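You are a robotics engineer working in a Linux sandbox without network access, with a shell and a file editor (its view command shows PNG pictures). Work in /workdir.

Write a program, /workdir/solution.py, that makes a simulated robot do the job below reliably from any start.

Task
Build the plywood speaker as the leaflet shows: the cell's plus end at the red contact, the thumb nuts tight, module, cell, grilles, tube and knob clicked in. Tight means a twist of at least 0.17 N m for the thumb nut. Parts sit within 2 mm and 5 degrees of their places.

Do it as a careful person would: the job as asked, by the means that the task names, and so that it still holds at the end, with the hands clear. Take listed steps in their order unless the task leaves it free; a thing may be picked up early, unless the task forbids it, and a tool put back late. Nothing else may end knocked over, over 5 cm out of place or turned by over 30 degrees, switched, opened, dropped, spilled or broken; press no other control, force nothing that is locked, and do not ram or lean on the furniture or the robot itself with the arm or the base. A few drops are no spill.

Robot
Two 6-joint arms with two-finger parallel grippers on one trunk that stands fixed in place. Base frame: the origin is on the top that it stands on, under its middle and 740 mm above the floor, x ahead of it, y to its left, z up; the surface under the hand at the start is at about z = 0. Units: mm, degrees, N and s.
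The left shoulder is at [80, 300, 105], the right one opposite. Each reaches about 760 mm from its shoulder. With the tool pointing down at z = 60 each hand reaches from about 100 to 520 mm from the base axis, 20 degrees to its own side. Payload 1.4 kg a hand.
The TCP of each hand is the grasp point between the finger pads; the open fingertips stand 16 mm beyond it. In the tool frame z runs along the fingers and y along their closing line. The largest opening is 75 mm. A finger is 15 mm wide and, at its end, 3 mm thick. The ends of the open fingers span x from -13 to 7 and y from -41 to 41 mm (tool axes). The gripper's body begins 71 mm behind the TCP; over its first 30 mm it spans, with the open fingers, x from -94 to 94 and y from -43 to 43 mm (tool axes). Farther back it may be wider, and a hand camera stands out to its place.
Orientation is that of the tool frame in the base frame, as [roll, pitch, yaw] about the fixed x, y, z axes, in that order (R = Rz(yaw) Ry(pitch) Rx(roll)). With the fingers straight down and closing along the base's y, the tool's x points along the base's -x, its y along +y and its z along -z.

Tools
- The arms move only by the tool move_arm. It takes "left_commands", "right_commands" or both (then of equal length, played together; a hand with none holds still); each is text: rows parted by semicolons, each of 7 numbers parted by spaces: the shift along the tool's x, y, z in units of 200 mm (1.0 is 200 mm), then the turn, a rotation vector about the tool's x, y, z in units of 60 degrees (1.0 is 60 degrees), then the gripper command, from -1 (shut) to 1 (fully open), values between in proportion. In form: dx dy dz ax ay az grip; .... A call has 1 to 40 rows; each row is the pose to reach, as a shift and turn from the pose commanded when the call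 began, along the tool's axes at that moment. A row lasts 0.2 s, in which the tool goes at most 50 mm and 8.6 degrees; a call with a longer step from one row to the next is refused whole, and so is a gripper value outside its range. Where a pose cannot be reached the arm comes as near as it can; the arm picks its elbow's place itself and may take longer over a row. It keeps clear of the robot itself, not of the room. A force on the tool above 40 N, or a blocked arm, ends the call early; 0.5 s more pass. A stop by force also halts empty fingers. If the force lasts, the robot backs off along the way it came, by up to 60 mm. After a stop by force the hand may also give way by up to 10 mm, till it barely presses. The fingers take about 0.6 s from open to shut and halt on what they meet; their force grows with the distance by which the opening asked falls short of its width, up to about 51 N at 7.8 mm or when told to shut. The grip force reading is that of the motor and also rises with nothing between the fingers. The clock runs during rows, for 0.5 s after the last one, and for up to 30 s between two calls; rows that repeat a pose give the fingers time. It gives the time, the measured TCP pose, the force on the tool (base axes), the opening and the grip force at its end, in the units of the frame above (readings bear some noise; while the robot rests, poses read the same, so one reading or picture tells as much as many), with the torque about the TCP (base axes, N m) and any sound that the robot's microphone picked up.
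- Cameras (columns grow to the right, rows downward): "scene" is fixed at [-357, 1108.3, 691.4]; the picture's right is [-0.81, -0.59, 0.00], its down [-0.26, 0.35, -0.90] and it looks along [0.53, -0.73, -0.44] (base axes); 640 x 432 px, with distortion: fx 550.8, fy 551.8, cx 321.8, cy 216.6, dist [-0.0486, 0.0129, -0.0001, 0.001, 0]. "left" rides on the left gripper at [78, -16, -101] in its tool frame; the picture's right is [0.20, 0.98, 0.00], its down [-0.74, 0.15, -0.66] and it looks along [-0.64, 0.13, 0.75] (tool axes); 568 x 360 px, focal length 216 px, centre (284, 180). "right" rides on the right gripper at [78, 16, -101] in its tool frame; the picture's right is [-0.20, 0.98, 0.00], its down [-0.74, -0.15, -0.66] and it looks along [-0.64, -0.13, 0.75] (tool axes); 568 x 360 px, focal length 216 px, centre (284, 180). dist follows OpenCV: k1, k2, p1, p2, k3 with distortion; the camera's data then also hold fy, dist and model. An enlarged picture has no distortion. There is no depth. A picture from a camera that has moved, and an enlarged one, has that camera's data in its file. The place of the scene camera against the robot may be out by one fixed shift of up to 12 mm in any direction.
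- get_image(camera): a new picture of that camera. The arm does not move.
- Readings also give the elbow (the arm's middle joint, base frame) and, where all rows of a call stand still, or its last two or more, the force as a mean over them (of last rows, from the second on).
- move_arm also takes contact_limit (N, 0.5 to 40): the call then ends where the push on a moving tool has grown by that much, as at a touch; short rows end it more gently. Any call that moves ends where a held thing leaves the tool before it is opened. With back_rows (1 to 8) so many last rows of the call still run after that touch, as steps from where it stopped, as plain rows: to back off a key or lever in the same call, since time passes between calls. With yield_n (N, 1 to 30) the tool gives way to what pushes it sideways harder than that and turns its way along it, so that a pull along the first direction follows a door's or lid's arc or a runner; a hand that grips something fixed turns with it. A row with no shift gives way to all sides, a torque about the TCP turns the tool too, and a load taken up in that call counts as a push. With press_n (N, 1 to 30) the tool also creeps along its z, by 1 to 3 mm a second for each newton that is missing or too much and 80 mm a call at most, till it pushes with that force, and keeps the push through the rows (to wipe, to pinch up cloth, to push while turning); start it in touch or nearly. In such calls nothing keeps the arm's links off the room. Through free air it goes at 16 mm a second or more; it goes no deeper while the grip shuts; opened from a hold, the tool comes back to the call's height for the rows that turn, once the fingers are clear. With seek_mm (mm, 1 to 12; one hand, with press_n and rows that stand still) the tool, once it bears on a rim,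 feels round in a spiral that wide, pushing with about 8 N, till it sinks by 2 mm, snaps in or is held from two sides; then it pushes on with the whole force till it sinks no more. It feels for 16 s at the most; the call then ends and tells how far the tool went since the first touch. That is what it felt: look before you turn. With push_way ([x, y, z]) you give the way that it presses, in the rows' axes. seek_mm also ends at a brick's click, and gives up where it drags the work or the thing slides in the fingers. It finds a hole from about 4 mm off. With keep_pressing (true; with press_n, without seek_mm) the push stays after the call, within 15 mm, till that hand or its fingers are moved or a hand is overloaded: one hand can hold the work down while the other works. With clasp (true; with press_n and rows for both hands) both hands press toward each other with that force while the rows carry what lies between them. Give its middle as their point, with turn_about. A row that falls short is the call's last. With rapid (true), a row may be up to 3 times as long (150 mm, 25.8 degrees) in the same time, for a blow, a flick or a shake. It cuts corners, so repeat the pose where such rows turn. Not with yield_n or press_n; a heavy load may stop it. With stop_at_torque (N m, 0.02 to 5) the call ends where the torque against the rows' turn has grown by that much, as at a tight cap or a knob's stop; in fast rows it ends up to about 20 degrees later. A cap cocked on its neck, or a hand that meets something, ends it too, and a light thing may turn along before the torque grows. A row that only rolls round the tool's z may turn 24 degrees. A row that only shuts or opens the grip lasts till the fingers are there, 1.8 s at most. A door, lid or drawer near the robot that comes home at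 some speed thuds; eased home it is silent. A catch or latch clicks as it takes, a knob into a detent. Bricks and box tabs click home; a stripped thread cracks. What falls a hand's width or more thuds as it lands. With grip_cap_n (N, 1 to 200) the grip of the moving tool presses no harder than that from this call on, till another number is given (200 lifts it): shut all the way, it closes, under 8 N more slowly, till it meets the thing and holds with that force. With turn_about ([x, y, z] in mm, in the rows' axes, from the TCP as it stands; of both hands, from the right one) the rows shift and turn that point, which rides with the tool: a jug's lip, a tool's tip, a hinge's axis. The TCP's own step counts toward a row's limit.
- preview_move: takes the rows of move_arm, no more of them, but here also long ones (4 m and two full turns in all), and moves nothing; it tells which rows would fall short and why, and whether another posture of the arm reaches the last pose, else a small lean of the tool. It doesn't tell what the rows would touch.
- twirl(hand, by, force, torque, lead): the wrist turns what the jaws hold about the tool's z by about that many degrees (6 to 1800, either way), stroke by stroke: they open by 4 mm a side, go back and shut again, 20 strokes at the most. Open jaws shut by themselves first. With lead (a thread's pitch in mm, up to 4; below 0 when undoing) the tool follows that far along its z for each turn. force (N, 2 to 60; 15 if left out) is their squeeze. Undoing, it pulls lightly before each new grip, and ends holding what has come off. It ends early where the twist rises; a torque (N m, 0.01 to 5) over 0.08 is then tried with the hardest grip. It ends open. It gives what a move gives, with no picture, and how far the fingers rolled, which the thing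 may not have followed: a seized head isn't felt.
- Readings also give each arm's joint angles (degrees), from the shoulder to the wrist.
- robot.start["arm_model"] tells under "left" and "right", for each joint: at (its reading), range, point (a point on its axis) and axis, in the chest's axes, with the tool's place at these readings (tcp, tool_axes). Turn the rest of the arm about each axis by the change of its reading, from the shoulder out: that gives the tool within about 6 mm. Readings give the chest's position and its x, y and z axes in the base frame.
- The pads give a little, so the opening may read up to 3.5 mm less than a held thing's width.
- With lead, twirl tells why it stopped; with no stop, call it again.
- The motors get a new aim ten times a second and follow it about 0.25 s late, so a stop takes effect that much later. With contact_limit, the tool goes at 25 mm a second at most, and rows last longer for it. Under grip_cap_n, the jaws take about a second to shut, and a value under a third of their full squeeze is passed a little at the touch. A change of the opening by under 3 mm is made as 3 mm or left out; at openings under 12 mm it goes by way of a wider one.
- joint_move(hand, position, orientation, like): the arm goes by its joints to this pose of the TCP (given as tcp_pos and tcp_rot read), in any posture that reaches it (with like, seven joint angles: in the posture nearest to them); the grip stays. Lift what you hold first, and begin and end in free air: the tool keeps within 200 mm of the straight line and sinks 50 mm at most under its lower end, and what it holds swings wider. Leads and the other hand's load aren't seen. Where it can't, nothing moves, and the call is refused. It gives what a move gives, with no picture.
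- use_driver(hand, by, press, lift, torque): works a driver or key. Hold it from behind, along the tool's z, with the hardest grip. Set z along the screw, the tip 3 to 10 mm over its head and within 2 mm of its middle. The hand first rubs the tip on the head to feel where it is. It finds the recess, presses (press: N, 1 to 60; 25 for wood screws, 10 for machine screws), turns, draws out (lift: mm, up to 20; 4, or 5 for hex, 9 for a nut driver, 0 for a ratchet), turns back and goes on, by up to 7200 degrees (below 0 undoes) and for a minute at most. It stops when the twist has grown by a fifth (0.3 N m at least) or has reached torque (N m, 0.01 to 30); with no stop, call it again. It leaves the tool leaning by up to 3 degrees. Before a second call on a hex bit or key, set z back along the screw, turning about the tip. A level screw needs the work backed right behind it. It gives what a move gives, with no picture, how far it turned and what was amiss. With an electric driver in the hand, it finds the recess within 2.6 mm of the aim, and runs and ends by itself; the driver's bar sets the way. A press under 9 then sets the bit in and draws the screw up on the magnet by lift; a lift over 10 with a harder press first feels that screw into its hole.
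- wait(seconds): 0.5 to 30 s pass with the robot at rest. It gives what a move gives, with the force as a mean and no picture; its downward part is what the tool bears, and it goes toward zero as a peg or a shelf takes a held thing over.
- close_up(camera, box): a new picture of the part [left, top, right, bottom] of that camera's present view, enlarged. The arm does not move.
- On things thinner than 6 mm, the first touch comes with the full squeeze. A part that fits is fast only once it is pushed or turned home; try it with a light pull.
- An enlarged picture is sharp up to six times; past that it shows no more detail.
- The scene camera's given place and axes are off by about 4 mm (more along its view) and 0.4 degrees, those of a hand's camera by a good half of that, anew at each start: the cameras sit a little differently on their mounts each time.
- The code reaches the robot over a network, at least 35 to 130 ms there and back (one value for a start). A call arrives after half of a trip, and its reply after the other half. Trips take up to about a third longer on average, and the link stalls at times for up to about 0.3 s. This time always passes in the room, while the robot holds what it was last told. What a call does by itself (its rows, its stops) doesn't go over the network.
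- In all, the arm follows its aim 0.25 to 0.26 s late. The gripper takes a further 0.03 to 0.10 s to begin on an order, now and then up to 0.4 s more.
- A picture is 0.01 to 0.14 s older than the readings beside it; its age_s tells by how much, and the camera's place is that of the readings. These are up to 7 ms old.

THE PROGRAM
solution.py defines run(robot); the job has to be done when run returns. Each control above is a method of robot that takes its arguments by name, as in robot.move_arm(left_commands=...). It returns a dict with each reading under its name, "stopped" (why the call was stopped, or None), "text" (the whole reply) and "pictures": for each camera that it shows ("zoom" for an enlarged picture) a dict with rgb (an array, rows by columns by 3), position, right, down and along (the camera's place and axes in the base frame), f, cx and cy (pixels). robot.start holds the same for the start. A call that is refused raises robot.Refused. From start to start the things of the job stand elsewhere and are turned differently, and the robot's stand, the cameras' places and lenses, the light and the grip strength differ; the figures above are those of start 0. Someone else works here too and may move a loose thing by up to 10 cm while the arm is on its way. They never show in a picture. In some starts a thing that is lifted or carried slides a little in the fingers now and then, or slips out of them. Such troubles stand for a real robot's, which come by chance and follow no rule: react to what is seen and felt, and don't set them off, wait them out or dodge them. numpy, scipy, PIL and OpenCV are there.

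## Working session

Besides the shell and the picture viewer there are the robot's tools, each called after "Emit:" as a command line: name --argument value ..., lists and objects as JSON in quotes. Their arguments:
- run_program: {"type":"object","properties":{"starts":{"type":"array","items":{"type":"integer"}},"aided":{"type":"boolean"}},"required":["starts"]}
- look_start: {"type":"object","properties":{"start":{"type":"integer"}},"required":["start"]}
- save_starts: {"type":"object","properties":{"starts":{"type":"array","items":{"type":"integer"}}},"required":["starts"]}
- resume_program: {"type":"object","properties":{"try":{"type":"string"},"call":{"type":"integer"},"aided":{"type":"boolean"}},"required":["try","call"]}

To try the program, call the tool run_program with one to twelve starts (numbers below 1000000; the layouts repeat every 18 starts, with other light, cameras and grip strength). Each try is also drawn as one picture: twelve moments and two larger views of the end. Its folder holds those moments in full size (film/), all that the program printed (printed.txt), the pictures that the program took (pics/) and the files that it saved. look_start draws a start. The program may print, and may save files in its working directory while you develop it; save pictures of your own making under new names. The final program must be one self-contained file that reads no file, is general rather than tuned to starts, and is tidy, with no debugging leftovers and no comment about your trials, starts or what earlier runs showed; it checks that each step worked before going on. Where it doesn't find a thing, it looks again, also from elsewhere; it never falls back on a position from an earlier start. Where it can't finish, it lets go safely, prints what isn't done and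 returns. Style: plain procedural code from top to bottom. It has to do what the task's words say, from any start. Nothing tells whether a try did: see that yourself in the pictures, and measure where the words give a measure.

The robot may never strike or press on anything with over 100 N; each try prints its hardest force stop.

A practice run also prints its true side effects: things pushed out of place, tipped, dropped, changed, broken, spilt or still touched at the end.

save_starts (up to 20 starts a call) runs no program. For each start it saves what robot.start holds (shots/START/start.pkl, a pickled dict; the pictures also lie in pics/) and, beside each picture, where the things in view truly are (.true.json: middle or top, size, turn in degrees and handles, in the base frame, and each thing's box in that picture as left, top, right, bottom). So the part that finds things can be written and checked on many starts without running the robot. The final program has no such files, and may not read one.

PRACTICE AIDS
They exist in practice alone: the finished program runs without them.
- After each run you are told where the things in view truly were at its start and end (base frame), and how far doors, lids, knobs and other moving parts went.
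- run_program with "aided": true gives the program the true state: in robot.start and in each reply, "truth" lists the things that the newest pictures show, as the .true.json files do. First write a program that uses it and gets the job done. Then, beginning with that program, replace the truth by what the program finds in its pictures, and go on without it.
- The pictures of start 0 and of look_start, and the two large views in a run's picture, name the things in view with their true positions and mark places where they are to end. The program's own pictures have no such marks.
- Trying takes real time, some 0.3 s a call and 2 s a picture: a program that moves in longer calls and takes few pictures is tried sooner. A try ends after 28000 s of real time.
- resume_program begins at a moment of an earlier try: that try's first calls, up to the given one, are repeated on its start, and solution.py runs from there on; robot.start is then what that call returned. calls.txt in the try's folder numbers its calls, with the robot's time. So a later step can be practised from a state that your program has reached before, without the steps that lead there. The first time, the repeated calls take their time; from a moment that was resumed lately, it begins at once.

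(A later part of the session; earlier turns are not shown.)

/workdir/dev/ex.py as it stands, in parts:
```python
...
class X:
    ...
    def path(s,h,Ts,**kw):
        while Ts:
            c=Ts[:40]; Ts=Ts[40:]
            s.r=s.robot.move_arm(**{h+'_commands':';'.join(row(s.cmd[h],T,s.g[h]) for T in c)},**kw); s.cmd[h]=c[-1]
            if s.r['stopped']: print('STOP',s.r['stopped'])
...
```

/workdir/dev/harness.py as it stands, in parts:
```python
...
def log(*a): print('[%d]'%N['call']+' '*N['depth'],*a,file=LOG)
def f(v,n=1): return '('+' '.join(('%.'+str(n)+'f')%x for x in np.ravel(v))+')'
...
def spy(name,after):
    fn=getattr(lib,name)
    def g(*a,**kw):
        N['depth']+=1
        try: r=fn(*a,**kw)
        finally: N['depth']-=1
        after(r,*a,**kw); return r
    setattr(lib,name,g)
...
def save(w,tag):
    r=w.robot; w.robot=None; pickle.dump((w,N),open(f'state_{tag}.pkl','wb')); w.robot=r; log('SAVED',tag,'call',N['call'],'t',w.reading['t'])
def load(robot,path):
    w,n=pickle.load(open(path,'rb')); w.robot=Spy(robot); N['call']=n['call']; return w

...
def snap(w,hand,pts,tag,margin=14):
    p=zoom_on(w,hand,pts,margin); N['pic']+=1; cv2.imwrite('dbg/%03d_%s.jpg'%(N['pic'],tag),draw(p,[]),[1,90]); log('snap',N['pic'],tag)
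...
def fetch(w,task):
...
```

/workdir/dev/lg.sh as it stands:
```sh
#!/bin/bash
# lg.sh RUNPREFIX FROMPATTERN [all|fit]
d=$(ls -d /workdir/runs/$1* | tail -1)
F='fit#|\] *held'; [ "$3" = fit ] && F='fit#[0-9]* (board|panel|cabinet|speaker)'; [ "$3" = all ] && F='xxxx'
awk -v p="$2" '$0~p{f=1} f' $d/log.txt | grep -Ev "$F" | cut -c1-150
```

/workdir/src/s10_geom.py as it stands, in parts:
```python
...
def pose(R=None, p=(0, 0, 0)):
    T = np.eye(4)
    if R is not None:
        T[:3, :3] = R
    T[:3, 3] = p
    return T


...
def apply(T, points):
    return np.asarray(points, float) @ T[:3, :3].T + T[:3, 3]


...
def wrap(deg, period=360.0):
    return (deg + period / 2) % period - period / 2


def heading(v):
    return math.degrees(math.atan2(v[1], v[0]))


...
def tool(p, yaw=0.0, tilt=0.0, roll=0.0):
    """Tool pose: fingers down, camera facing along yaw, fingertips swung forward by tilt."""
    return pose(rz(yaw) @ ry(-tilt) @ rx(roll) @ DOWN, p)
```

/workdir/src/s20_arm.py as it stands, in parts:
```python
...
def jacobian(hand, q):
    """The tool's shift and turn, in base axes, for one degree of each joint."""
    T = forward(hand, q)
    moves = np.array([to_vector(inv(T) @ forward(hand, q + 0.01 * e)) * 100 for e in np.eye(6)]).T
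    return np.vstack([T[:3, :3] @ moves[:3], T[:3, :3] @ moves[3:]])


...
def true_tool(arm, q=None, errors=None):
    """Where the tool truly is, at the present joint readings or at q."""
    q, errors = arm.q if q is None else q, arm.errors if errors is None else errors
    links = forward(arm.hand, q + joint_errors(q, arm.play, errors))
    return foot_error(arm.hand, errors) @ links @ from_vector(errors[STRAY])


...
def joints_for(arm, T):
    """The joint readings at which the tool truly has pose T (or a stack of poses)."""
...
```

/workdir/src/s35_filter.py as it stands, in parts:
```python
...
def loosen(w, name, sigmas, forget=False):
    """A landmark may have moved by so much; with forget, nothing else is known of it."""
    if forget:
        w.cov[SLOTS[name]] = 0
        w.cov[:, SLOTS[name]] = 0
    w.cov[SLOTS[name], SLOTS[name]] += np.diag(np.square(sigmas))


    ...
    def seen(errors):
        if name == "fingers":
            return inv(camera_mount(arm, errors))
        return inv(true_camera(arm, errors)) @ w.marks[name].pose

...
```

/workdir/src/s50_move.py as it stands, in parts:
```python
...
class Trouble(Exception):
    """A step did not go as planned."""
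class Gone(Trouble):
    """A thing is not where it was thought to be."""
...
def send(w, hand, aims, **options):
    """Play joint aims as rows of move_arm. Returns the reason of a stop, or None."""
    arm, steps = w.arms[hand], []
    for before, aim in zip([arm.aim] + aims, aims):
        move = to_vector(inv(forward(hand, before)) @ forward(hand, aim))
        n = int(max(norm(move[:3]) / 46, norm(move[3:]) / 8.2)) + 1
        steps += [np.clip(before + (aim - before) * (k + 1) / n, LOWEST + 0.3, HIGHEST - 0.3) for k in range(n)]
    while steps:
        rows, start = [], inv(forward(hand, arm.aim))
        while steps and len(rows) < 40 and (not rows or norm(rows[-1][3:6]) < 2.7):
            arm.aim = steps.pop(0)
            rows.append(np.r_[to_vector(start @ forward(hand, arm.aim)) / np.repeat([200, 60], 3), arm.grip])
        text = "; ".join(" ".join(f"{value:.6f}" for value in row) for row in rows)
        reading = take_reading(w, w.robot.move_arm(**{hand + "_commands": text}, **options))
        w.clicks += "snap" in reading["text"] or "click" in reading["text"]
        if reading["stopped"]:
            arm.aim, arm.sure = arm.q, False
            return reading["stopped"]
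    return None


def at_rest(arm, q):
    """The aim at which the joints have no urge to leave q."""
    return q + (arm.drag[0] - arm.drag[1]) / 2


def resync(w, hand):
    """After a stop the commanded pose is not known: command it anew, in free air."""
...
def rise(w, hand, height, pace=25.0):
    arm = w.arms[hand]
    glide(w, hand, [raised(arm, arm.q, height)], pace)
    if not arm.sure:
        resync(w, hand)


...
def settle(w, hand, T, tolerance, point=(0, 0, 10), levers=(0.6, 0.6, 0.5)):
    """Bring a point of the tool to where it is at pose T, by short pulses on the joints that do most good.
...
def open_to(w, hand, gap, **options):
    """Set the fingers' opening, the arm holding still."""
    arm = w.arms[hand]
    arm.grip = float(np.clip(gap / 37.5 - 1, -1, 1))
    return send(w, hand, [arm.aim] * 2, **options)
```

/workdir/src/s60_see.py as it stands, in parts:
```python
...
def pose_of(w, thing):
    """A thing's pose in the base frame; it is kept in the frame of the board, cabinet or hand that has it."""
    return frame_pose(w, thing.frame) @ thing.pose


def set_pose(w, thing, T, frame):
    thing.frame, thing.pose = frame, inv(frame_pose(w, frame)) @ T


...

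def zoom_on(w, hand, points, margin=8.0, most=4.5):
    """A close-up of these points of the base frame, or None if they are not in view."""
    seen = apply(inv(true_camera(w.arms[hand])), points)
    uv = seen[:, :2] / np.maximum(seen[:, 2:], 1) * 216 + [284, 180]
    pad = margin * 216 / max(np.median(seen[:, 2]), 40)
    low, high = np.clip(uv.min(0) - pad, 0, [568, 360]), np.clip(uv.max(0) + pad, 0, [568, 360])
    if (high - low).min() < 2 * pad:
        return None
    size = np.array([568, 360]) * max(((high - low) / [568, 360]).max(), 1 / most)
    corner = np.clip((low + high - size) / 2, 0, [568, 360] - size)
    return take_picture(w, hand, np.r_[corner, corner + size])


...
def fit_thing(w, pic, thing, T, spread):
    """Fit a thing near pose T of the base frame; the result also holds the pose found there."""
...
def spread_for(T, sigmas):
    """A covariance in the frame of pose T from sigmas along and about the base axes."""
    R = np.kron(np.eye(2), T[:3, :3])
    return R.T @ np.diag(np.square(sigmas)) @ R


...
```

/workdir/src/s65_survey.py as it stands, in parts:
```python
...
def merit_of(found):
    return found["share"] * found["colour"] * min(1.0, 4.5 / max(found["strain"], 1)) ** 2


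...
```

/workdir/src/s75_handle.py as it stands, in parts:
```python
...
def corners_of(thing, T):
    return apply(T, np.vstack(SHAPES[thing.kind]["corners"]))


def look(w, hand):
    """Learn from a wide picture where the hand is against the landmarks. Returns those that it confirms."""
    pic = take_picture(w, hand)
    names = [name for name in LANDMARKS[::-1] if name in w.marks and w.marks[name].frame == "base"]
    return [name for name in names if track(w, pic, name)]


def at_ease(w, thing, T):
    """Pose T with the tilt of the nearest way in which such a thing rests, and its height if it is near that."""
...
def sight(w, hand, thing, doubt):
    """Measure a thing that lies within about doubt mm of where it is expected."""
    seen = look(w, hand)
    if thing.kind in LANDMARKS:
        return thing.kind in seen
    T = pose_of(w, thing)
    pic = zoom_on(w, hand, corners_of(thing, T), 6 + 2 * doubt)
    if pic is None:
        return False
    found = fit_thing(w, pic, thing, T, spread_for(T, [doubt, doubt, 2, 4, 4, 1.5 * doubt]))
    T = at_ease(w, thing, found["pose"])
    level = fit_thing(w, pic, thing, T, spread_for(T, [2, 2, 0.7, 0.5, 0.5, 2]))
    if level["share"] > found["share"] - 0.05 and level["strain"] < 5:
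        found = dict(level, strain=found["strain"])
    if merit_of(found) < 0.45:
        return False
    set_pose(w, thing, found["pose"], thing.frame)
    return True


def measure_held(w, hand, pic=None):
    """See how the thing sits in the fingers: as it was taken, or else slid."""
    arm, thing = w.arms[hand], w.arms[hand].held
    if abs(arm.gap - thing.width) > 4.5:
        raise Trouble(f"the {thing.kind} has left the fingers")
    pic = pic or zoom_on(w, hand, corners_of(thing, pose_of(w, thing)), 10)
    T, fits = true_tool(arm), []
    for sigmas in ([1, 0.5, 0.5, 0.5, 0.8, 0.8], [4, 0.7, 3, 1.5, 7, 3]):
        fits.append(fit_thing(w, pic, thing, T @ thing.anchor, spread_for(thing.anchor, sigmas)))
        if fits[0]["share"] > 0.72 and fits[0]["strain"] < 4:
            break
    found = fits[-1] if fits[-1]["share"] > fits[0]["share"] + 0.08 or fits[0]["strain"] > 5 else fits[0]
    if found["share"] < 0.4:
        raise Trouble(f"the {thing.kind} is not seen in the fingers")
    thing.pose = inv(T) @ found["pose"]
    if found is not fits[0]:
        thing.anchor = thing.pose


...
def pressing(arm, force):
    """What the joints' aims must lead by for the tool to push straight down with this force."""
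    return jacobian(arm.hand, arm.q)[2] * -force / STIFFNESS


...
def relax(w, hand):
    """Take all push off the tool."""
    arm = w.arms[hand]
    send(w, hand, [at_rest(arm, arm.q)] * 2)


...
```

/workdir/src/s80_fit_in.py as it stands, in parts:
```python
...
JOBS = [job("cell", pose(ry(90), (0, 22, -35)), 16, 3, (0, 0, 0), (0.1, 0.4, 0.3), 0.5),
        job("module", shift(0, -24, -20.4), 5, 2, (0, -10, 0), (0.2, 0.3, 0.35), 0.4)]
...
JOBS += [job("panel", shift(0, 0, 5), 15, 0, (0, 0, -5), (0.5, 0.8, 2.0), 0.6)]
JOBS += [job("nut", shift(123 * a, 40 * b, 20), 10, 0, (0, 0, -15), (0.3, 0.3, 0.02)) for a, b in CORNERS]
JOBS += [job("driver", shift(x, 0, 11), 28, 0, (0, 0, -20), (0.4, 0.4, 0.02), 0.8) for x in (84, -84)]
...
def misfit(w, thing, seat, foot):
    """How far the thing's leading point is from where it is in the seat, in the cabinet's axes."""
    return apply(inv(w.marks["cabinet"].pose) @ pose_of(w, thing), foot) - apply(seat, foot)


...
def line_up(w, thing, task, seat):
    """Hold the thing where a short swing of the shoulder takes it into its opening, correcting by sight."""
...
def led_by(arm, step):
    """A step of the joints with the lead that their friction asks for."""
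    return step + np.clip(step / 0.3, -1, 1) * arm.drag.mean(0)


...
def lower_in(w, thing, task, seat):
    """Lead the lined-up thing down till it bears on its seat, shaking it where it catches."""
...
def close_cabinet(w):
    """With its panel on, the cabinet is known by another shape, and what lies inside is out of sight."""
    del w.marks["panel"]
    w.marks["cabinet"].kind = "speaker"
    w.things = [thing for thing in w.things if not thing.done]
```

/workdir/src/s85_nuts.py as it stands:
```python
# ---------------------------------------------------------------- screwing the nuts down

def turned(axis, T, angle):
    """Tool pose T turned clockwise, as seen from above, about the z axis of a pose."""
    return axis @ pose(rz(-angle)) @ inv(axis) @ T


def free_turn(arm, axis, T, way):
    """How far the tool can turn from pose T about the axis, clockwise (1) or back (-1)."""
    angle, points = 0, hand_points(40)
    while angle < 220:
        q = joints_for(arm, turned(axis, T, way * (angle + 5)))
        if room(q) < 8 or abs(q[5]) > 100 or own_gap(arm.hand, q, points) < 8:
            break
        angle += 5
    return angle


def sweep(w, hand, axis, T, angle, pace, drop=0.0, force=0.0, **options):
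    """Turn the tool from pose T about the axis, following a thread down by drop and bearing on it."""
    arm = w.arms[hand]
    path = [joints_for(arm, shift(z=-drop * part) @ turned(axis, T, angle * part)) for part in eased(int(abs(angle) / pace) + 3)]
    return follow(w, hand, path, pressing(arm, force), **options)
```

```bash
cd /workdir; grep -v fit# runs/028*/log.txt
```

```text
[418] M 0.05 turn -0.04 lag (0.13 -0.02 0.01 -0.18 -0.07 -0.83) F (0.1 -1.2 0.3) Mz 0.11 p (-0.0 0.1 0.3) 
[419] M 0.10 turn -0.04 lag (0.08 -0.02 -0.05 -0.11 -0.06 -1.19) F (-0.4 -0.2 0.1) Mz 0.08 p (-0.0 0.1 0.3) []
[420] M 0.15 turn -0.20 lag (0.04 -0.04 -0.04 -0.10 -0.05 -1.36) F (-0.4 0.8 1.0) Mz 0.06 p (-0.1 0.0 0.3) 
[421] M 0.20 turn -0.50 lag (0.16 -0.09 -0.02 -0.08 -0.05 -1.46) F (-0.2 -0.2 -0.1) Mz 0.16 p (-0.1 -0.0 0.3) 
[422] M 0.20 turn -0.69 lag (0.14 0.04 -0.08 -0.05 -0.06 -1.58) F (0.2 0.5 -1.0) Mz 0.1 p (-0.1 0.0 0.3) 
[423] M 0.25 turn -0.87 lag (0.15 -0.04 -0.04 -0.10 -0.04 -1.89) F (0.5 1.1 -0.5) Mz 0.15 p (-0.2 -0.0 0.3) 
[424] M 0.25 turn -1.27 lag (0.20 -0.11 -0.01 -0.07 -0.05 -1.65) F (-0.3 0.2 -0.5) Mz 0.15 p (-0.2 -0.0 0.3) 
[425] M 0.30 turn -1.67 lag (0.21 0.02 -0.07 -0.04 -0.05 -1.95) F (0.6 1.6 0.3) Mz 0.15 p (-0.3 -0.0 0.3) 
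[426] M 0.30 turn -2.07 lag (0.23 -0.08 -0.02 -0.09 -0.04 -1.94) F (0.3 1.3 0.3) Mz 0.18 p (-0.4 -0.0 0.3) 
[427] M 0.30 turn -2.44 lag (0.18 0.02 -0.07 -0.04 -0.05 -1.99) F (-0.2 1.4 0.2) Mz 0.15 p (-0.5 -0.1 0.3) 
[428] M 0.40 turn -3.21 lag (0.21 -0.09 -0.04 0.03 -0.05 -2.19) F (0.1 0.9 -0.1) Mz 0.18 p (-0.5 -0.2 0.2) 
[429] M 0.40 turn -4.01 lag (0.29 -0.06 -0.03 -0.00 -0.05 -2.12) F (0.4 1.1 0.1) Mz 0.23 p (-0.6 -0.2 0.2) 
[430] M 0.40 turn -4.71 lag (0.29 -0.04 -0.04 -0.01 -0.05 -2.22) F (0.3 1.1 -1.0) Mz 0.18 p (-0.7 -0.2 0.2) 
[431] M 0.50 turn -5.80 lag (0.31 0.03 -0.08 0.05 -0.05 -2.44) F (-0.4 1.8 -0.8) Mz 0.2 p (-1.0 -0.3 0.2) 
[432] M 0.50 turn -6.80 lag (0.28 0.03 -0.06 0.03 -0.15 -2.57) F (1.4 2.7 1.0) Mz 0.27 p (-1.2 -0.2 0.2) 
[433] M 0.50 turn -8.00 lag (0.36 -0.11 -0.01 0.02 -0.06 -2.30) F (0.4 0.2 -0.4) Mz 0.21 p (-1.4 -0.1 0.2) 
[435] cab turned 0.01
[436] M -0.05 turn -7.64 lag (-0.09 -0.09 -0.00 -0.19 -0.17 0.80) F (-0.6 1.4 -0.3) Mz -0.09 p (-0.9 0.0 -0.1) 
[437] M -0.10 turn -7.26 lag (-0.01 -0.07 -0.03 -0.18 -0.07 1.10) F (0.6 0.0 0.0) Mz -0.14 p (-0.8 0.1 -0.1) 
[438] M -0.15 turn -6.76 lag (-0.09 0.08 -0.10 -0.15 -0.07 1.24) F (-0.1 0.9 -0.3) Mz -0.17 p (-0.8 0.1 -0.1) 
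[439] M -0.20 turn -5.99 lag (-0.08 -0.10 -0.02 -0.26 -0.07 1.28) F (0.2 1.0 -0.2) Mz -0.22 p (-0.7 0.1 -0.1) 
[440] M -0.20 turn -5.39 lag (0.07 0.02 -0.10 -0.20 -0.07 1.53) F (0.6 0.7 -0.3) Mz -0.18 p (-0.8 0.3 -0.2) 
[441] M -0.25 turn -4.63 lag (-0.08 -0.01 -0.08 -0.18 -0.07 1.60) F (0.3 -0.3 -1.1) Mz -0.19 p (-0.7 0.4 -0.3) 
[442] M -0.25 turn -3.53 lag (-0.15 -0.04 -0.03 -0.31 -0.06 1.23) F (-1.1 -0.6 0.6) Mz -0.17 p (-0.6 0.4 -0.1) 
[443] M -0.30 turn -2.58 lag (-0.31 0.02 -0.06 -0.25 -0.17 1.59) F (-0.8 0.7 0.5) Mz -0.18 p (-0.4 0.5 -0.1) 
[444] M -0.30 turn -1.81 lag (-0.14 -0.09 -0.02 -0.26 -0.07 1.86) F (-1.8 0.2 0.3) Mz -0.17 p (-0.3 0.6 -0.1) 
[445] M -0.40 turn -0.20 lag (-0.29 0.01 -0.05 -0.33 -0.06 1.56) F (-0.8 -0.3 0.9) Mz -0.11 p (0.0 0.5 0.0) 
[446] M -0.40 turn 1.24 lag (-0.37 -0.02 -0.05 -0.32 -0.16 1.68) F (-2.5 -0.3 1.2) Mz -0.09 p (0.3 0.6 0.0) 
[448] cab turned 0.02
```

```bash
cd /workdir; cat > solution.py <<'E'
import sys; sys.path.insert(0,'/workdir/dev')
from harness import *
def run(robot):
    w=load(robot,'/workdir/runs/027_start0/state_near.pkl')
    h='left'; arm=w.arms[h]; cab=w.marks['cabinet']; T0=true_tool(arm); axis=pose(cab.pose[:3,:3],apply(cab.pose,[-123,-40,0]))
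    def tr(full=0):
        t=w.robot.get_image(camera='scene')['truth']; t=t['things'] if isinstance(t,dict) else t
        n=[x for x in t if 'nut' in x['name'] and x['centre'][2]>60]; c=[x for x in t if 'cabinet' in x['name']]
        if full: log(n)
        return [x['yaw'] for x in n+c]
    log(tr(1))
    def step(a):
        q=joints_for(arm,turned(axis,T0,a)); tre=np.clip((q-arm.q)/0.3,-1,1)
        lib.send(w,h,[at_rest(arm,q)+tre*arm.drag.mean(0)]*8); r=w.reading; J=jacobian(h,arm.q); F=np.array(r[h+'_mean force']); M=np.array(r[h+'_moment'])
        tau=(J[:3].T@F/1000+np.radians(J[3:]).T@M)*180/np.pi
        log('cmd',a,'turn %.1f'%-wrap(heading(true_tool(arm)[:3,0])-heading(T0[:3,0])),'lag',f((arm.aim-arm.q)[[0,5]],2),'tau',f(tau[[0,5]],2),'F',f(F),'Mz',M[2],'gap',arm.gap,tr())
    for a in (2,4,6,9,12,15,18,22,26,30,35,40,45,50,55,60): step(a)
E
```

```text
(no output)
```

Emit:
resume_program --try "027_start0" --call 417 --aided true

```text
start 0: the program ran to its end; ended at 705 s after 33 calls; force stops 0; side effects: sp nut0 is still touched; picture: runs/029_start0/film.png
truly, at the start (base frame, mm): speaker cabinet middle [260.0, 123.0, 49.0], turned -90.0 degrees; speaker front panel middle [410.0, 123.0, 24.0], turned -90.0 degrees; partition middle [340.0, 323.0, 34.0], turned -90.0 degrees; loudspeaker driver middle [448.0, 323.0, 28.0], turned -90.0 degrees; partition middle [340.0, 383.0, 34.0], turned -90.0 degrees; loudspeaker driver middle [466.0, 523.0, 21.0], turned 174.0 degrees; amplifier module middle [230.0, 328.0, 39.0], turned -90.0 degrees; rechargeable cell middle [230.0, 418.0, 22.0], turned -90.0 degrees; thumb nut middle [242.0, -172.0, 19.0], turned -127.0 degrees; thumb nut middle [306.0, -183.0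, 19.0], turned -146.0 degrees; grille middle [464.0, -64.0, 16.0], turned -161.0 degrees; grille middle [492.0, -192.0, 16.0], turned 109.0 degrees; round knob middle [360.0, -160.0, 19.0], turned 16.0 degrees; folded grey t-shirt middle [364.0, -441.0, 29.0], turned -89.0 degrees; folded grey t-shirt middle [381.0, -436.0, 9.0], turned -91.0 degrees; project board middle [340.0, 123.0, 12.0], turned -90.0 degrees
truly, at the end (base frame, mm): speaker cabinet middle [241.0, 121.0, 49.0], turned -93.0 degrees; speaker front panel middle [241.0, 120.0, 74.0], turned -93.0 degrees; loudspeaker driver middle [448.0, 323.0, 28.0], turned -90.0 degrees; loudspeaker driver middle [466.0, 523.0, 21.0], turned 174.0 degrees; thumb nut middle [208.0, 246.0, 83.0], turned 0.0 degrees; thumb nut middle [242.0, -172.0, 19.0], turned -127.0 degrees; thumb nut middle [306.0, -183.0, 19.0], turned -146.0 degrees; grille middle [464.0, -64.0, 16.0], turned -161.0 degrees; grille middle [492.0, -192.0, 16.0], turned 109.0 degrees; bass tube middle [350.0, -82.0, 26.0], turned -90.0 degrees; round knob middle [360.0, -160.0, 19.0], turned 16.0 degrees; folded grey t-shirt middle [364.0, -441.0, 29.0], turned -89.0 degrees; project board middle [340.0, 123.0, 12.0], turned -90.0 degrees; folded grey t-shirt middle [381.0, -436.0, 9.0], turned -91.0 degrees; banana plug middle [154.0, -502.0, 6.0], turned 0.0 degrees; banana plug middle [116.0, -502.0, 6.0], turned 0.0 degrees
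```

```bash
cd /workdir; grep -v fit# runs/029*/log.txt
```

```text
[418] [{'name': 'thumb nut', 'centre': [203.0, 245.0, 84.0], 'size': [22.0, 22.0, 15.0], 'yaw': 36.0, 'tilt': 0, 'foot_top_z': [76.0, 91.0]}]
[418] [36.0, -92.0]
[420] cmd 2 turn 1.0 lag (-0.10 -1.37) tau (-0.13 0.07) F (-2.2 0.5 0.2) Mz 0.17 gap 20.7 [35.0, -92.0]
[422] cmd 4 turn 2.8 lag (-0.06 -1.59) tau (-0.10 0.12) F (-0.9 -0.1 0.1) Mz 0.16 gap 20.7 [34.0, -92.0]
[424] cmd 6 turn 4.7 lag (-0.09 -1.71) tau (-0.00 0.11) F (-1.1 -0.7 -0.2) Mz 0.16 gap 20.7 [32.0, -92.0]
[426] cmd 9 turn 8.0 lag (0.06 -1.29) tau (0.14 0.09) F (-1.8 -1.4 0.0) Mz 0.16 gap 20.7 [29.0, -92.0]
[428] cmd 12 turn 10.8 lag (0.01 -1.53) tau (-0.04 0.09) F (-2.0 -0.2 -0.1) Mz 0.18 gap 20.7 [28.0, -92.0]
[430] cmd 15 turn 14.1 lag (0.25 -1.09) tau (-0.02 0.08) F (-1.0 -0.3 -0.9) Mz 0.12 gap 20.4 [28.0, -92.0]
[432] cmd 18 turn 16.9 lag (0.29 -1.33) tau (-0.16 0.04) F (-1.3 0.9 -0.3) Mz 0.1 gap 20.4 [27.0, -92.0]
[434] cmd 22 turn 20.6 lag (0.60 -1.47) tau (-0.20 0.11) F (-1.5 0.7 -0.1) Mz 0.18 gap 20.2 [27.0, -92.0]
[436] cmd 26 turn 24.0 lag (0.76 -1.91) tau (-0.23 0.15) F (-1.5 0.6 0.1) Mz 0.22 gap 20.2 [24.0, -92.0]
[438] cmd 30 turn 28.1 lag (0.59 -1.98) tau (-0.38 0.14) F (-1.5 1.6 -0.1) Mz 0.23 gap 20.2 [21.0, -92.0]
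[440] cmd 35 turn 32.8 lag (0.81 -2.06) tau (-0.43 0.25) F (-0.9 1.2 -0.4) Mz 0.31 gap 20.2 [17.0, -92.0]
[442] cmd 40 turn 37.5 lag (0.64 -2.53) tau (-0.46 0.24) F (-1.6 1.5 -0.1) Mz 0.33 gap 20.2 [13.0, -92.0]
[444] cmd 45 turn 42.5 lag (0.89 -2.27) tau (-0.32 0.26) F (-1.6 0.6 0.1) Mz 0.32 gap 20.2 [9.0, -92.0]
[446] cmd 50 turn 47.2 lag (0.74 -2.72) tau (-0.57 0.26) F (-1.6 2.0 -0.4) Mz 0.37 gap 20.4 [6.0, -92.0]
[448] cmd 55 turn 52.0 lag (0.82 -2.84) tau (-0.49 0.32) F (-1.5 1.2 -0.2) Mz 0.4 gap 20.4 [2.0, -92.0]
[450] cmd 60 turn 57.4 lag (0.53 -2.74) tau (-0.50 0.26) F (-1.1 1.5 -0.7) Mz 0.34 gap 20.7 [0.0, -93.0]
```

```bash
cd /workdir
python - <<'E'
p='src/s75_handle.py'; s=open(p).read()
a=s.index('    pic = zoom_on(w, hand, corners_of(thing, T), 6 + 2 * doubt)'); b=s.index('def measure_held')
s=s[:a]+'''    pic = zoom_on(w, hand, corners_of(thing, T), 6 + 2 * doubt)
    if pic is None:
        return False
    free = fit_thing(w, pic, thing, T, spread_for(T, [doubt, doubt, 2, 4, 4, 1.5 * doubt]))
    T = at_ease(w, thing, free["pose"])
    level = fit_thing(w, pic, thing, T, spread_for(T, [2, 2, 0.7 if thing.frame == "board" else 2, 0.5, 0.5, 2]))
    found = level if level["share"] > free["share"] - 0.1 and level["strain"] < 5 else free
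    if merit_of(dict(found, strain=free["strain"])) < 0.33:
        return False
    set_pose(w, thing, found["pose"], thing.frame)
    return True


'''+s[b:]
open(p,'w').write(s)
p='src/s60_see.py'; s=open(p).read()
s=s.replace("margin=8.0, most=4.5","margin=8.0, most=3.6")
open(p,'w').write(s)
p='src/s50_move.py'; s=open(p).read()
s=s.replace('''            arm.aim, arm.sure = arm.q, False
''','''            arm.aim, arm.sure = arm.q, "is now the measured one" in reading["stopped"]
''')
open(p,'w').write(s)
p='src/s80_fit_in.py'; s=open(p).read()
s=s.replace("40 * b, 20), 10, 0,","40 * b, 20), 10, 4.5,")
open(p,'w').write(s)
open('src/s85_nuts.py','a').write('''

def nut_axis(w, nut):
    return pose(w.marks["cabinet"].pose[:3, :3], pose_of(w, nut)[:3, 3])


def regrip(w, hand, nut):
    """Open the fingers, turn them back as far as they go, and grip the nut again where it is seen."""
    arm = w.arms[hand]
    open_to(w, hand, 38)
    if not arm.sure:
        resync(w, hand)
    axis, T = nut_axis(w, nut), true_tool(arm)
    sweep(w, hand, axis, T, -free_turn(arm, axis, T, -1), 7.5)
    loosen(w, "cabinet", [1.5, 1.5, 0, 0, 0, 0.8])
    if not sight(w, hand, nut, 1.5) and not sight(w, hand, nut, 5):
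        raise Gone(nut)
    T = tool(pose_of(w, nut)[:3, 3] + [0, 0, 5], heading(-true_tool(arm)[:3, 0]))
    settle(w, hand, T, 0.7, (0, 0, 10), (0.3, 0.3, 0.02))
    open_to(w, hand, 0)
    if abs(arm.gap - 20.7) > 2.5:
        raise Trouble("the fingers missed the nut")


def twist_on(w, hand):
    """The clockwise twist that the hand holds (N m): the lower of the reading and of what the wrist's lag shows."""
    arm = w.arms[hand]
    lag = SIDE[hand] * (arm.q - arm.aim)[5] - DRAG[0, 5]
    return min(w.reading[hand + "_moment"][2], math.degrees(lag * STIFFNESS[5]) / 1000)


def tighten(w, hand, nut):
    """Turn the gripped nut on in small steps, till it holds twice the twist asked. Returns the twist reached."""
    arm, cabinet = w.arms[hand], w.marks["cabinet"]
    axis, T, before = nut_axis(w, nut), true_tool(arm), heading(cabinet.pose[:3, 0])
    twists = [0.0]
    for angle in range(6, min(free_turn(arm, axis, T, 1), 130), 6):
        step = joints_for(arm, turned(axis, T, angle)) - arm.q
        send(w, hand, [at_rest(arm, arm.q) + led_by(arm, step) + pressing(arm, 3)] * 5)
        twists.append(twist_on(w, hand))
        if min(twists[-2:]) > 2 * TIGHT or angle > 40 and max(twists) < 0.1:
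            break
        if twists[-1] > 1.3 * TIGHT:
            loosen(w, "cabinet", [1, 1, 0, 0, 0, 1.5])
            look(w, hand)
            if abs(wrap(heading(cabinet.pose[:3, 0]) - before)) > 3:
                break
    relax(w, hand)
    return np.mean(sorted(twists)[-2:])


def screw_down(w, hand, nut, seat):
    """Turn the nut, which sits on its stud between the fingers, down and tight."""
    arm = w.arms[hand]
    for _ in range(22):
        axis, T = nut_axis(w, nut), true_tool(arm)
        angle = free_turn(arm, axis, T, 1)
        stiff = sweep(w, hand, axis, T, angle, 7.5, angle * PITCH / 360, 2, stop_at_torque=0.15)
        regrip(w, hand, nut)
        if stiff and tighten(w, hand, nut) > 1.4 * TIGHT:
            if misfit(w, nut, seat, (0, 0, 0))[2] > 1.8:
                raise Trouble("the nut jams before it is down")
            return
    raise Trouble("the nut does not get tight")
''')
p='src/s85_nuts.py'; s=open(p).read()
s=s.replace('''def turned(axis''','''PITCH, TIGHT = 0.8, 0.17


def turned(axis''',1)
open(p,'w').write(s)
p='dev/harness.py'; s=open(p).read()
s+='''
spy('twist_on',lambda r,w,h:N.setdefault('tw',[]).append('%.2f/%.2f'%(r,w.reading[h+'_moment'][2])))
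spy('tighten',lambda r,w,h,n:log('tighten %.2f'%r,' '.join(N.pop('tw',[])),'cab',f(w.marks['cabinet'].pose[:3,3]),'%.1f'%heading(w.marks['cabinet'].pose[:3,0])))
spy('regrip',lambda r,w,h,n:log('regrip nut',f(n.pose[:3,3]),'q6 %.0f'%w.arms[h].q[5],'t %.0f'%w.reading['t']))
def putnut(w,task):
    th,seat=fetch(w,task); h=th.frame
    lib.line_up(w,th,task,seat); ok=lib.lower_in(w,th,task,seat)
    if not ok: snap(w,h,corners_of(th,pose_of(w,th)),'stuck'); save(w,'stuck'); raise SystemExit
    set_pose(w,th,pose_of(w,th),'cabinet'); w.arms[h].held=None
    lib.screw_down(w,h,th,seat); lib.open_to(w,h,38); lib.rise(w,h,30); th.done=True
'''
open(p,'w').write(s)
E
cat > solution.py <<'E'
import sys; sys.path.insert(0,'/workdir/dev')
from harness import *
def run(robot):
    w=load(robot,'/workdir/runs/022_start0/state_panel.pkl')
    close_cabinet(w)
    for k in range(5,9): putnut(w,JOBS[k]); save(w,'n%d'%k)
E
```

```text
(no output)
```

Emit:
resume_program --try "022_start0" --call 270

```text
start 0: the program crashed; ended at 1598 s after 714 calls; force stops 0; side effects: sp nut3 is still touched; picture: runs/030_start0/film.png
truly, at the start (base frame, mm): speaker cabinet middle [260.0, 123.0, 49.0], turned -90.0 degrees; speaker front panel middle [410.0, 123.0, 24.0], turned -90.0 degrees; partition middle [340.0, 323.0, 34.0], turned -90.0 degrees; loudspeaker driver middle [448.0, 323.0, 28.0], turned -90.0 degrees; partition middle [340.0, 383.0, 34.0], turned -90.0 degrees; loudspeaker driver middle [466.0, 523.0, 21.0], turned 174.0 degrees; amplifier module middle [230.0, 328.0, 39.0], turned -90.0 degrees; rechargeable cell middle [230.0, 418.0, 22.0], turned -90.0 degrees; thumb nut middle [242.0, -172.0, 19.0], turned -127.0 degrees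; thumb nut middle [306.0, -183.0, 19.0], turned -146.0 degrees; grille middle [464.0, -64.0, 16.0], turned -161.0 degrees; grille middle [492.0, -192.0, 16.0], turned 109.0 degrees; round knob middle [360.0, -160.0, 19.0], turned 16.0 degrees; folded grey t-shirt middle [364.0, -441.0, 29.0], turned -89.0 degrees; folded grey t-shirt middle [381.0, -436.0, 9.0], turned -91.0 degrees; project board middle [340.0, 123.0, 12.0], turned -90.0 degrees
truly, at the end (base frame, mm): speaker cabinet middle [241.0, 119.0, 49.0], turned -93.0 degrees; speaker front panel middle [241.0, 119.0, 73.0], turned -93.0 degrees; loudspeaker driver middle [448.0, 323.0, 28.0], turned -90.0 degrees; partition middle [243.0, 163.0, 48.0], turned -93.0 degrees; loudspeaker driver middle [466.0, 523.0, 21.0], turned 174.0 degrees; thumb nut middle [208.0, 244.0, 83.0], turned 9.0 degrees; thumb nut middle [288.0, 240.0, 83.0], turned 60.0 degrees; thumb nut middle [195.0, -2.0, 83.0], turned -132.0 degrees; thumb nut middle [275.0, -6.0, 88.0], turned 131.0 degrees; grille middle [464.0, -64.0, 16.0], turned -161.0 degrees; grille middle [492.0, -192.0, 16.0], turned 109.0 degrees; bass tube middle [350.0, -82.0, 26.0], turned -90.0 degrees; round knob middle [360.0, -160.0, 19.0], turned 16.0 degrees; project board middle [340.0, 123.0, 12.0], turned -90.0 degrees; teal t-shirt middle [294.0, 637.0, 36.0], its own corners (two of the hem, then the upper outer ends) [[239.0, 592.0, 1.0], [276.0, 708.0, 1.0], [217.0, 637.0, 4.0], [318.0, 557.0, 1.0]], the middle of its top edge [253.0, 557.0, 22.0], 14% lying open; leaflet middle [629.0, 157.0, 133.0], turned -91.0 degrees
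Traceback (most recent call last):
  File "solution.py", line 6, in run
    for k in range(5,9): putnut(w,JOBS[k]); save(w,'n%d'%k)
                         ~~~~~~^^^^^^^^^^^
  File "/workdir/dev/harness.py", line 89, in putnut
    lib.screw_down(w,h,th,seat); lib.open_to(w,h,38); lib.rise(w,h,30); th.done=True
    ~~~~~~~~~~~~~~^^^^^^^^^^^^^
  File "/workdir/src/s85_nuts.py", line 90, in screw_down
    raise Trouble("the nut does not get tight")
lib.Trouble: the nut does not get tight
```

```bash
cd /workdir; dev/lg.sh 030 . | grep -Ev 'open_to|settle|travel| sink| dip' | cut -c1-190 | awk '/regrip/{printf "%s ", $6; next} {print}'
```

```text
[270] PLAN nut (254 -38 24) left cost 8.8 lean 4 stop None t=344
[283] watch (-1.74 1.59 24.69)(0.8 -0.1 -0.1)
[293] watch (-0.06 0.20 12.70)(1.2 -0.4 -0.6)
[298]  watch (0.15 0.86 3.99)(-1.6 0.9 -0.4)
[298] lower_in True
23.2) 23.2) 24.6) 21.8) 21.5) 23.2) 19.9) 20.2) 21.5) 19.1) [393]    ! move_arm stopped in row 13 (left hand): the torque grew by the amount asked; the commanded pose is now the measured one [] 
18.9) [417] tighten 0.42 0.22/0.22 0.26/0.26 0.25/0.25 0.22/0.22 0.21/0.21 0.30/0.30 0.43/0.43 0.41/0.41 cab (245.9 123.1 70.4) -90.1
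[419] SAVED n5 call 419 t 657.7
[419] PLAN nut (318 -78 25) left cost 2.0 lean 1 stop None t=658
[445] watch (-1.90 -2.11 22.76)(0.5 -0.1 1.0)
[454] watch (0.85 -0.32 12.12)(1.1 -0.2 -0.9)
[458] watch (-0.13 -0.18 13.24)(1.4 -0.1 -2.5)
[463]  watch (-0.21 1.22 3.77)(-1.4 0.4 0.4)
[463] lower_in True
23.2) 22.5) 22.6) 21.7) 21.1) 20.6) 20.2) 21.3) 19.5) 18.6) [567]    ! move_arm stopped in row 18 (left hand): the torque grew by the amount asked; the commanded pose is now the measured one [] 
18.4) [594] tighten 0.41 0.23/0.23 0.25/0.25 0.30/0.30 0.39/0.39 0.42/0.42 cab (248.4 122.8 70.4) -91.0
[596] SAVED n6 call 596 t 1006.0
[596] PLAN nut (257 -169 26) right cost 3.8 lean 2 stop None t=1006
[611] watch (1.18 -2.23 21.38)(-0.6 -0.2 -0.8)
[617] watch (-0.48 -0.55 12.84)(0.2 0.0 -2.3)
[620] watch (-0.27 -0.12 12.82)(0.2 -0.0 -1.7)
[626]  watch (-0.16 0.94 4.53)(-1.7 -2.7 0.0)
[626] lower_in True
24.5) 24.3) 23.8) 23.9) 24.2) 23.7) 23.3) 22.9) 22.4) 21.8) 22.0) 21.2) 21.1) 20.7) 20.3) [769]    ! move_arm stopped in row 6 (right hand): the torque grew by the amount asked; the commanded pose is now the measured one [] 
20.2) [795] tighten 0.45 0.32/0.32 0.34/0.34 0.44/0.44 0.33/0.33 0.29/0.29 0.19/0.19 0.22/0.22 0.39/0.39 0.46/0.46 cab (249.1 125.2 70.5) -91.3
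[797] SAVED n7 call 797 t 1376.5
[797] PLAN nut (321 -178 26) right cost 4.5 lean 2 stop None t=1376
[831] watch (0.49 2.12 21.59)(0.1 0.2 0.1)
[835] watch (0.24 -0.10 13.16)(0.0 0.4 1.3)
[840]  watch (0.98 0.91 3.76)(-1.1 1.4 0.5)
[840] lower_in True
24.0) 24.2) 24.2) 24.4) 24.9) 24.4) 24.6) 24.0) 24.0) 24.5) 23.9) 24.1) 24.0) 24.6) 24.7) 24.3) 25.7) 25.9) 25.6) 24.8) 24.0) 24.1) 
```

```bash
cd /workdir && wc -l src/*.py dev/harness.py
```

```text
    9 src/s00_head.py
   70 src/s10_geom.py
  108 src/s20_arm.py
  240 src/s30_fit.py
   81 src/s35_filter.py
  150 src/s40_shapes.py
  123 src/s45_colours.py
  258 src/s50_move.py
  234 src/s60_see.py
  159 src/s65_survey.py
  149 src/s70_plan.py
  200 src/s75_handle.py
  127 src/s80_fit_in.py
   90 src/s85_nuts.py
   89 dev/harness.py
 2087 total
```

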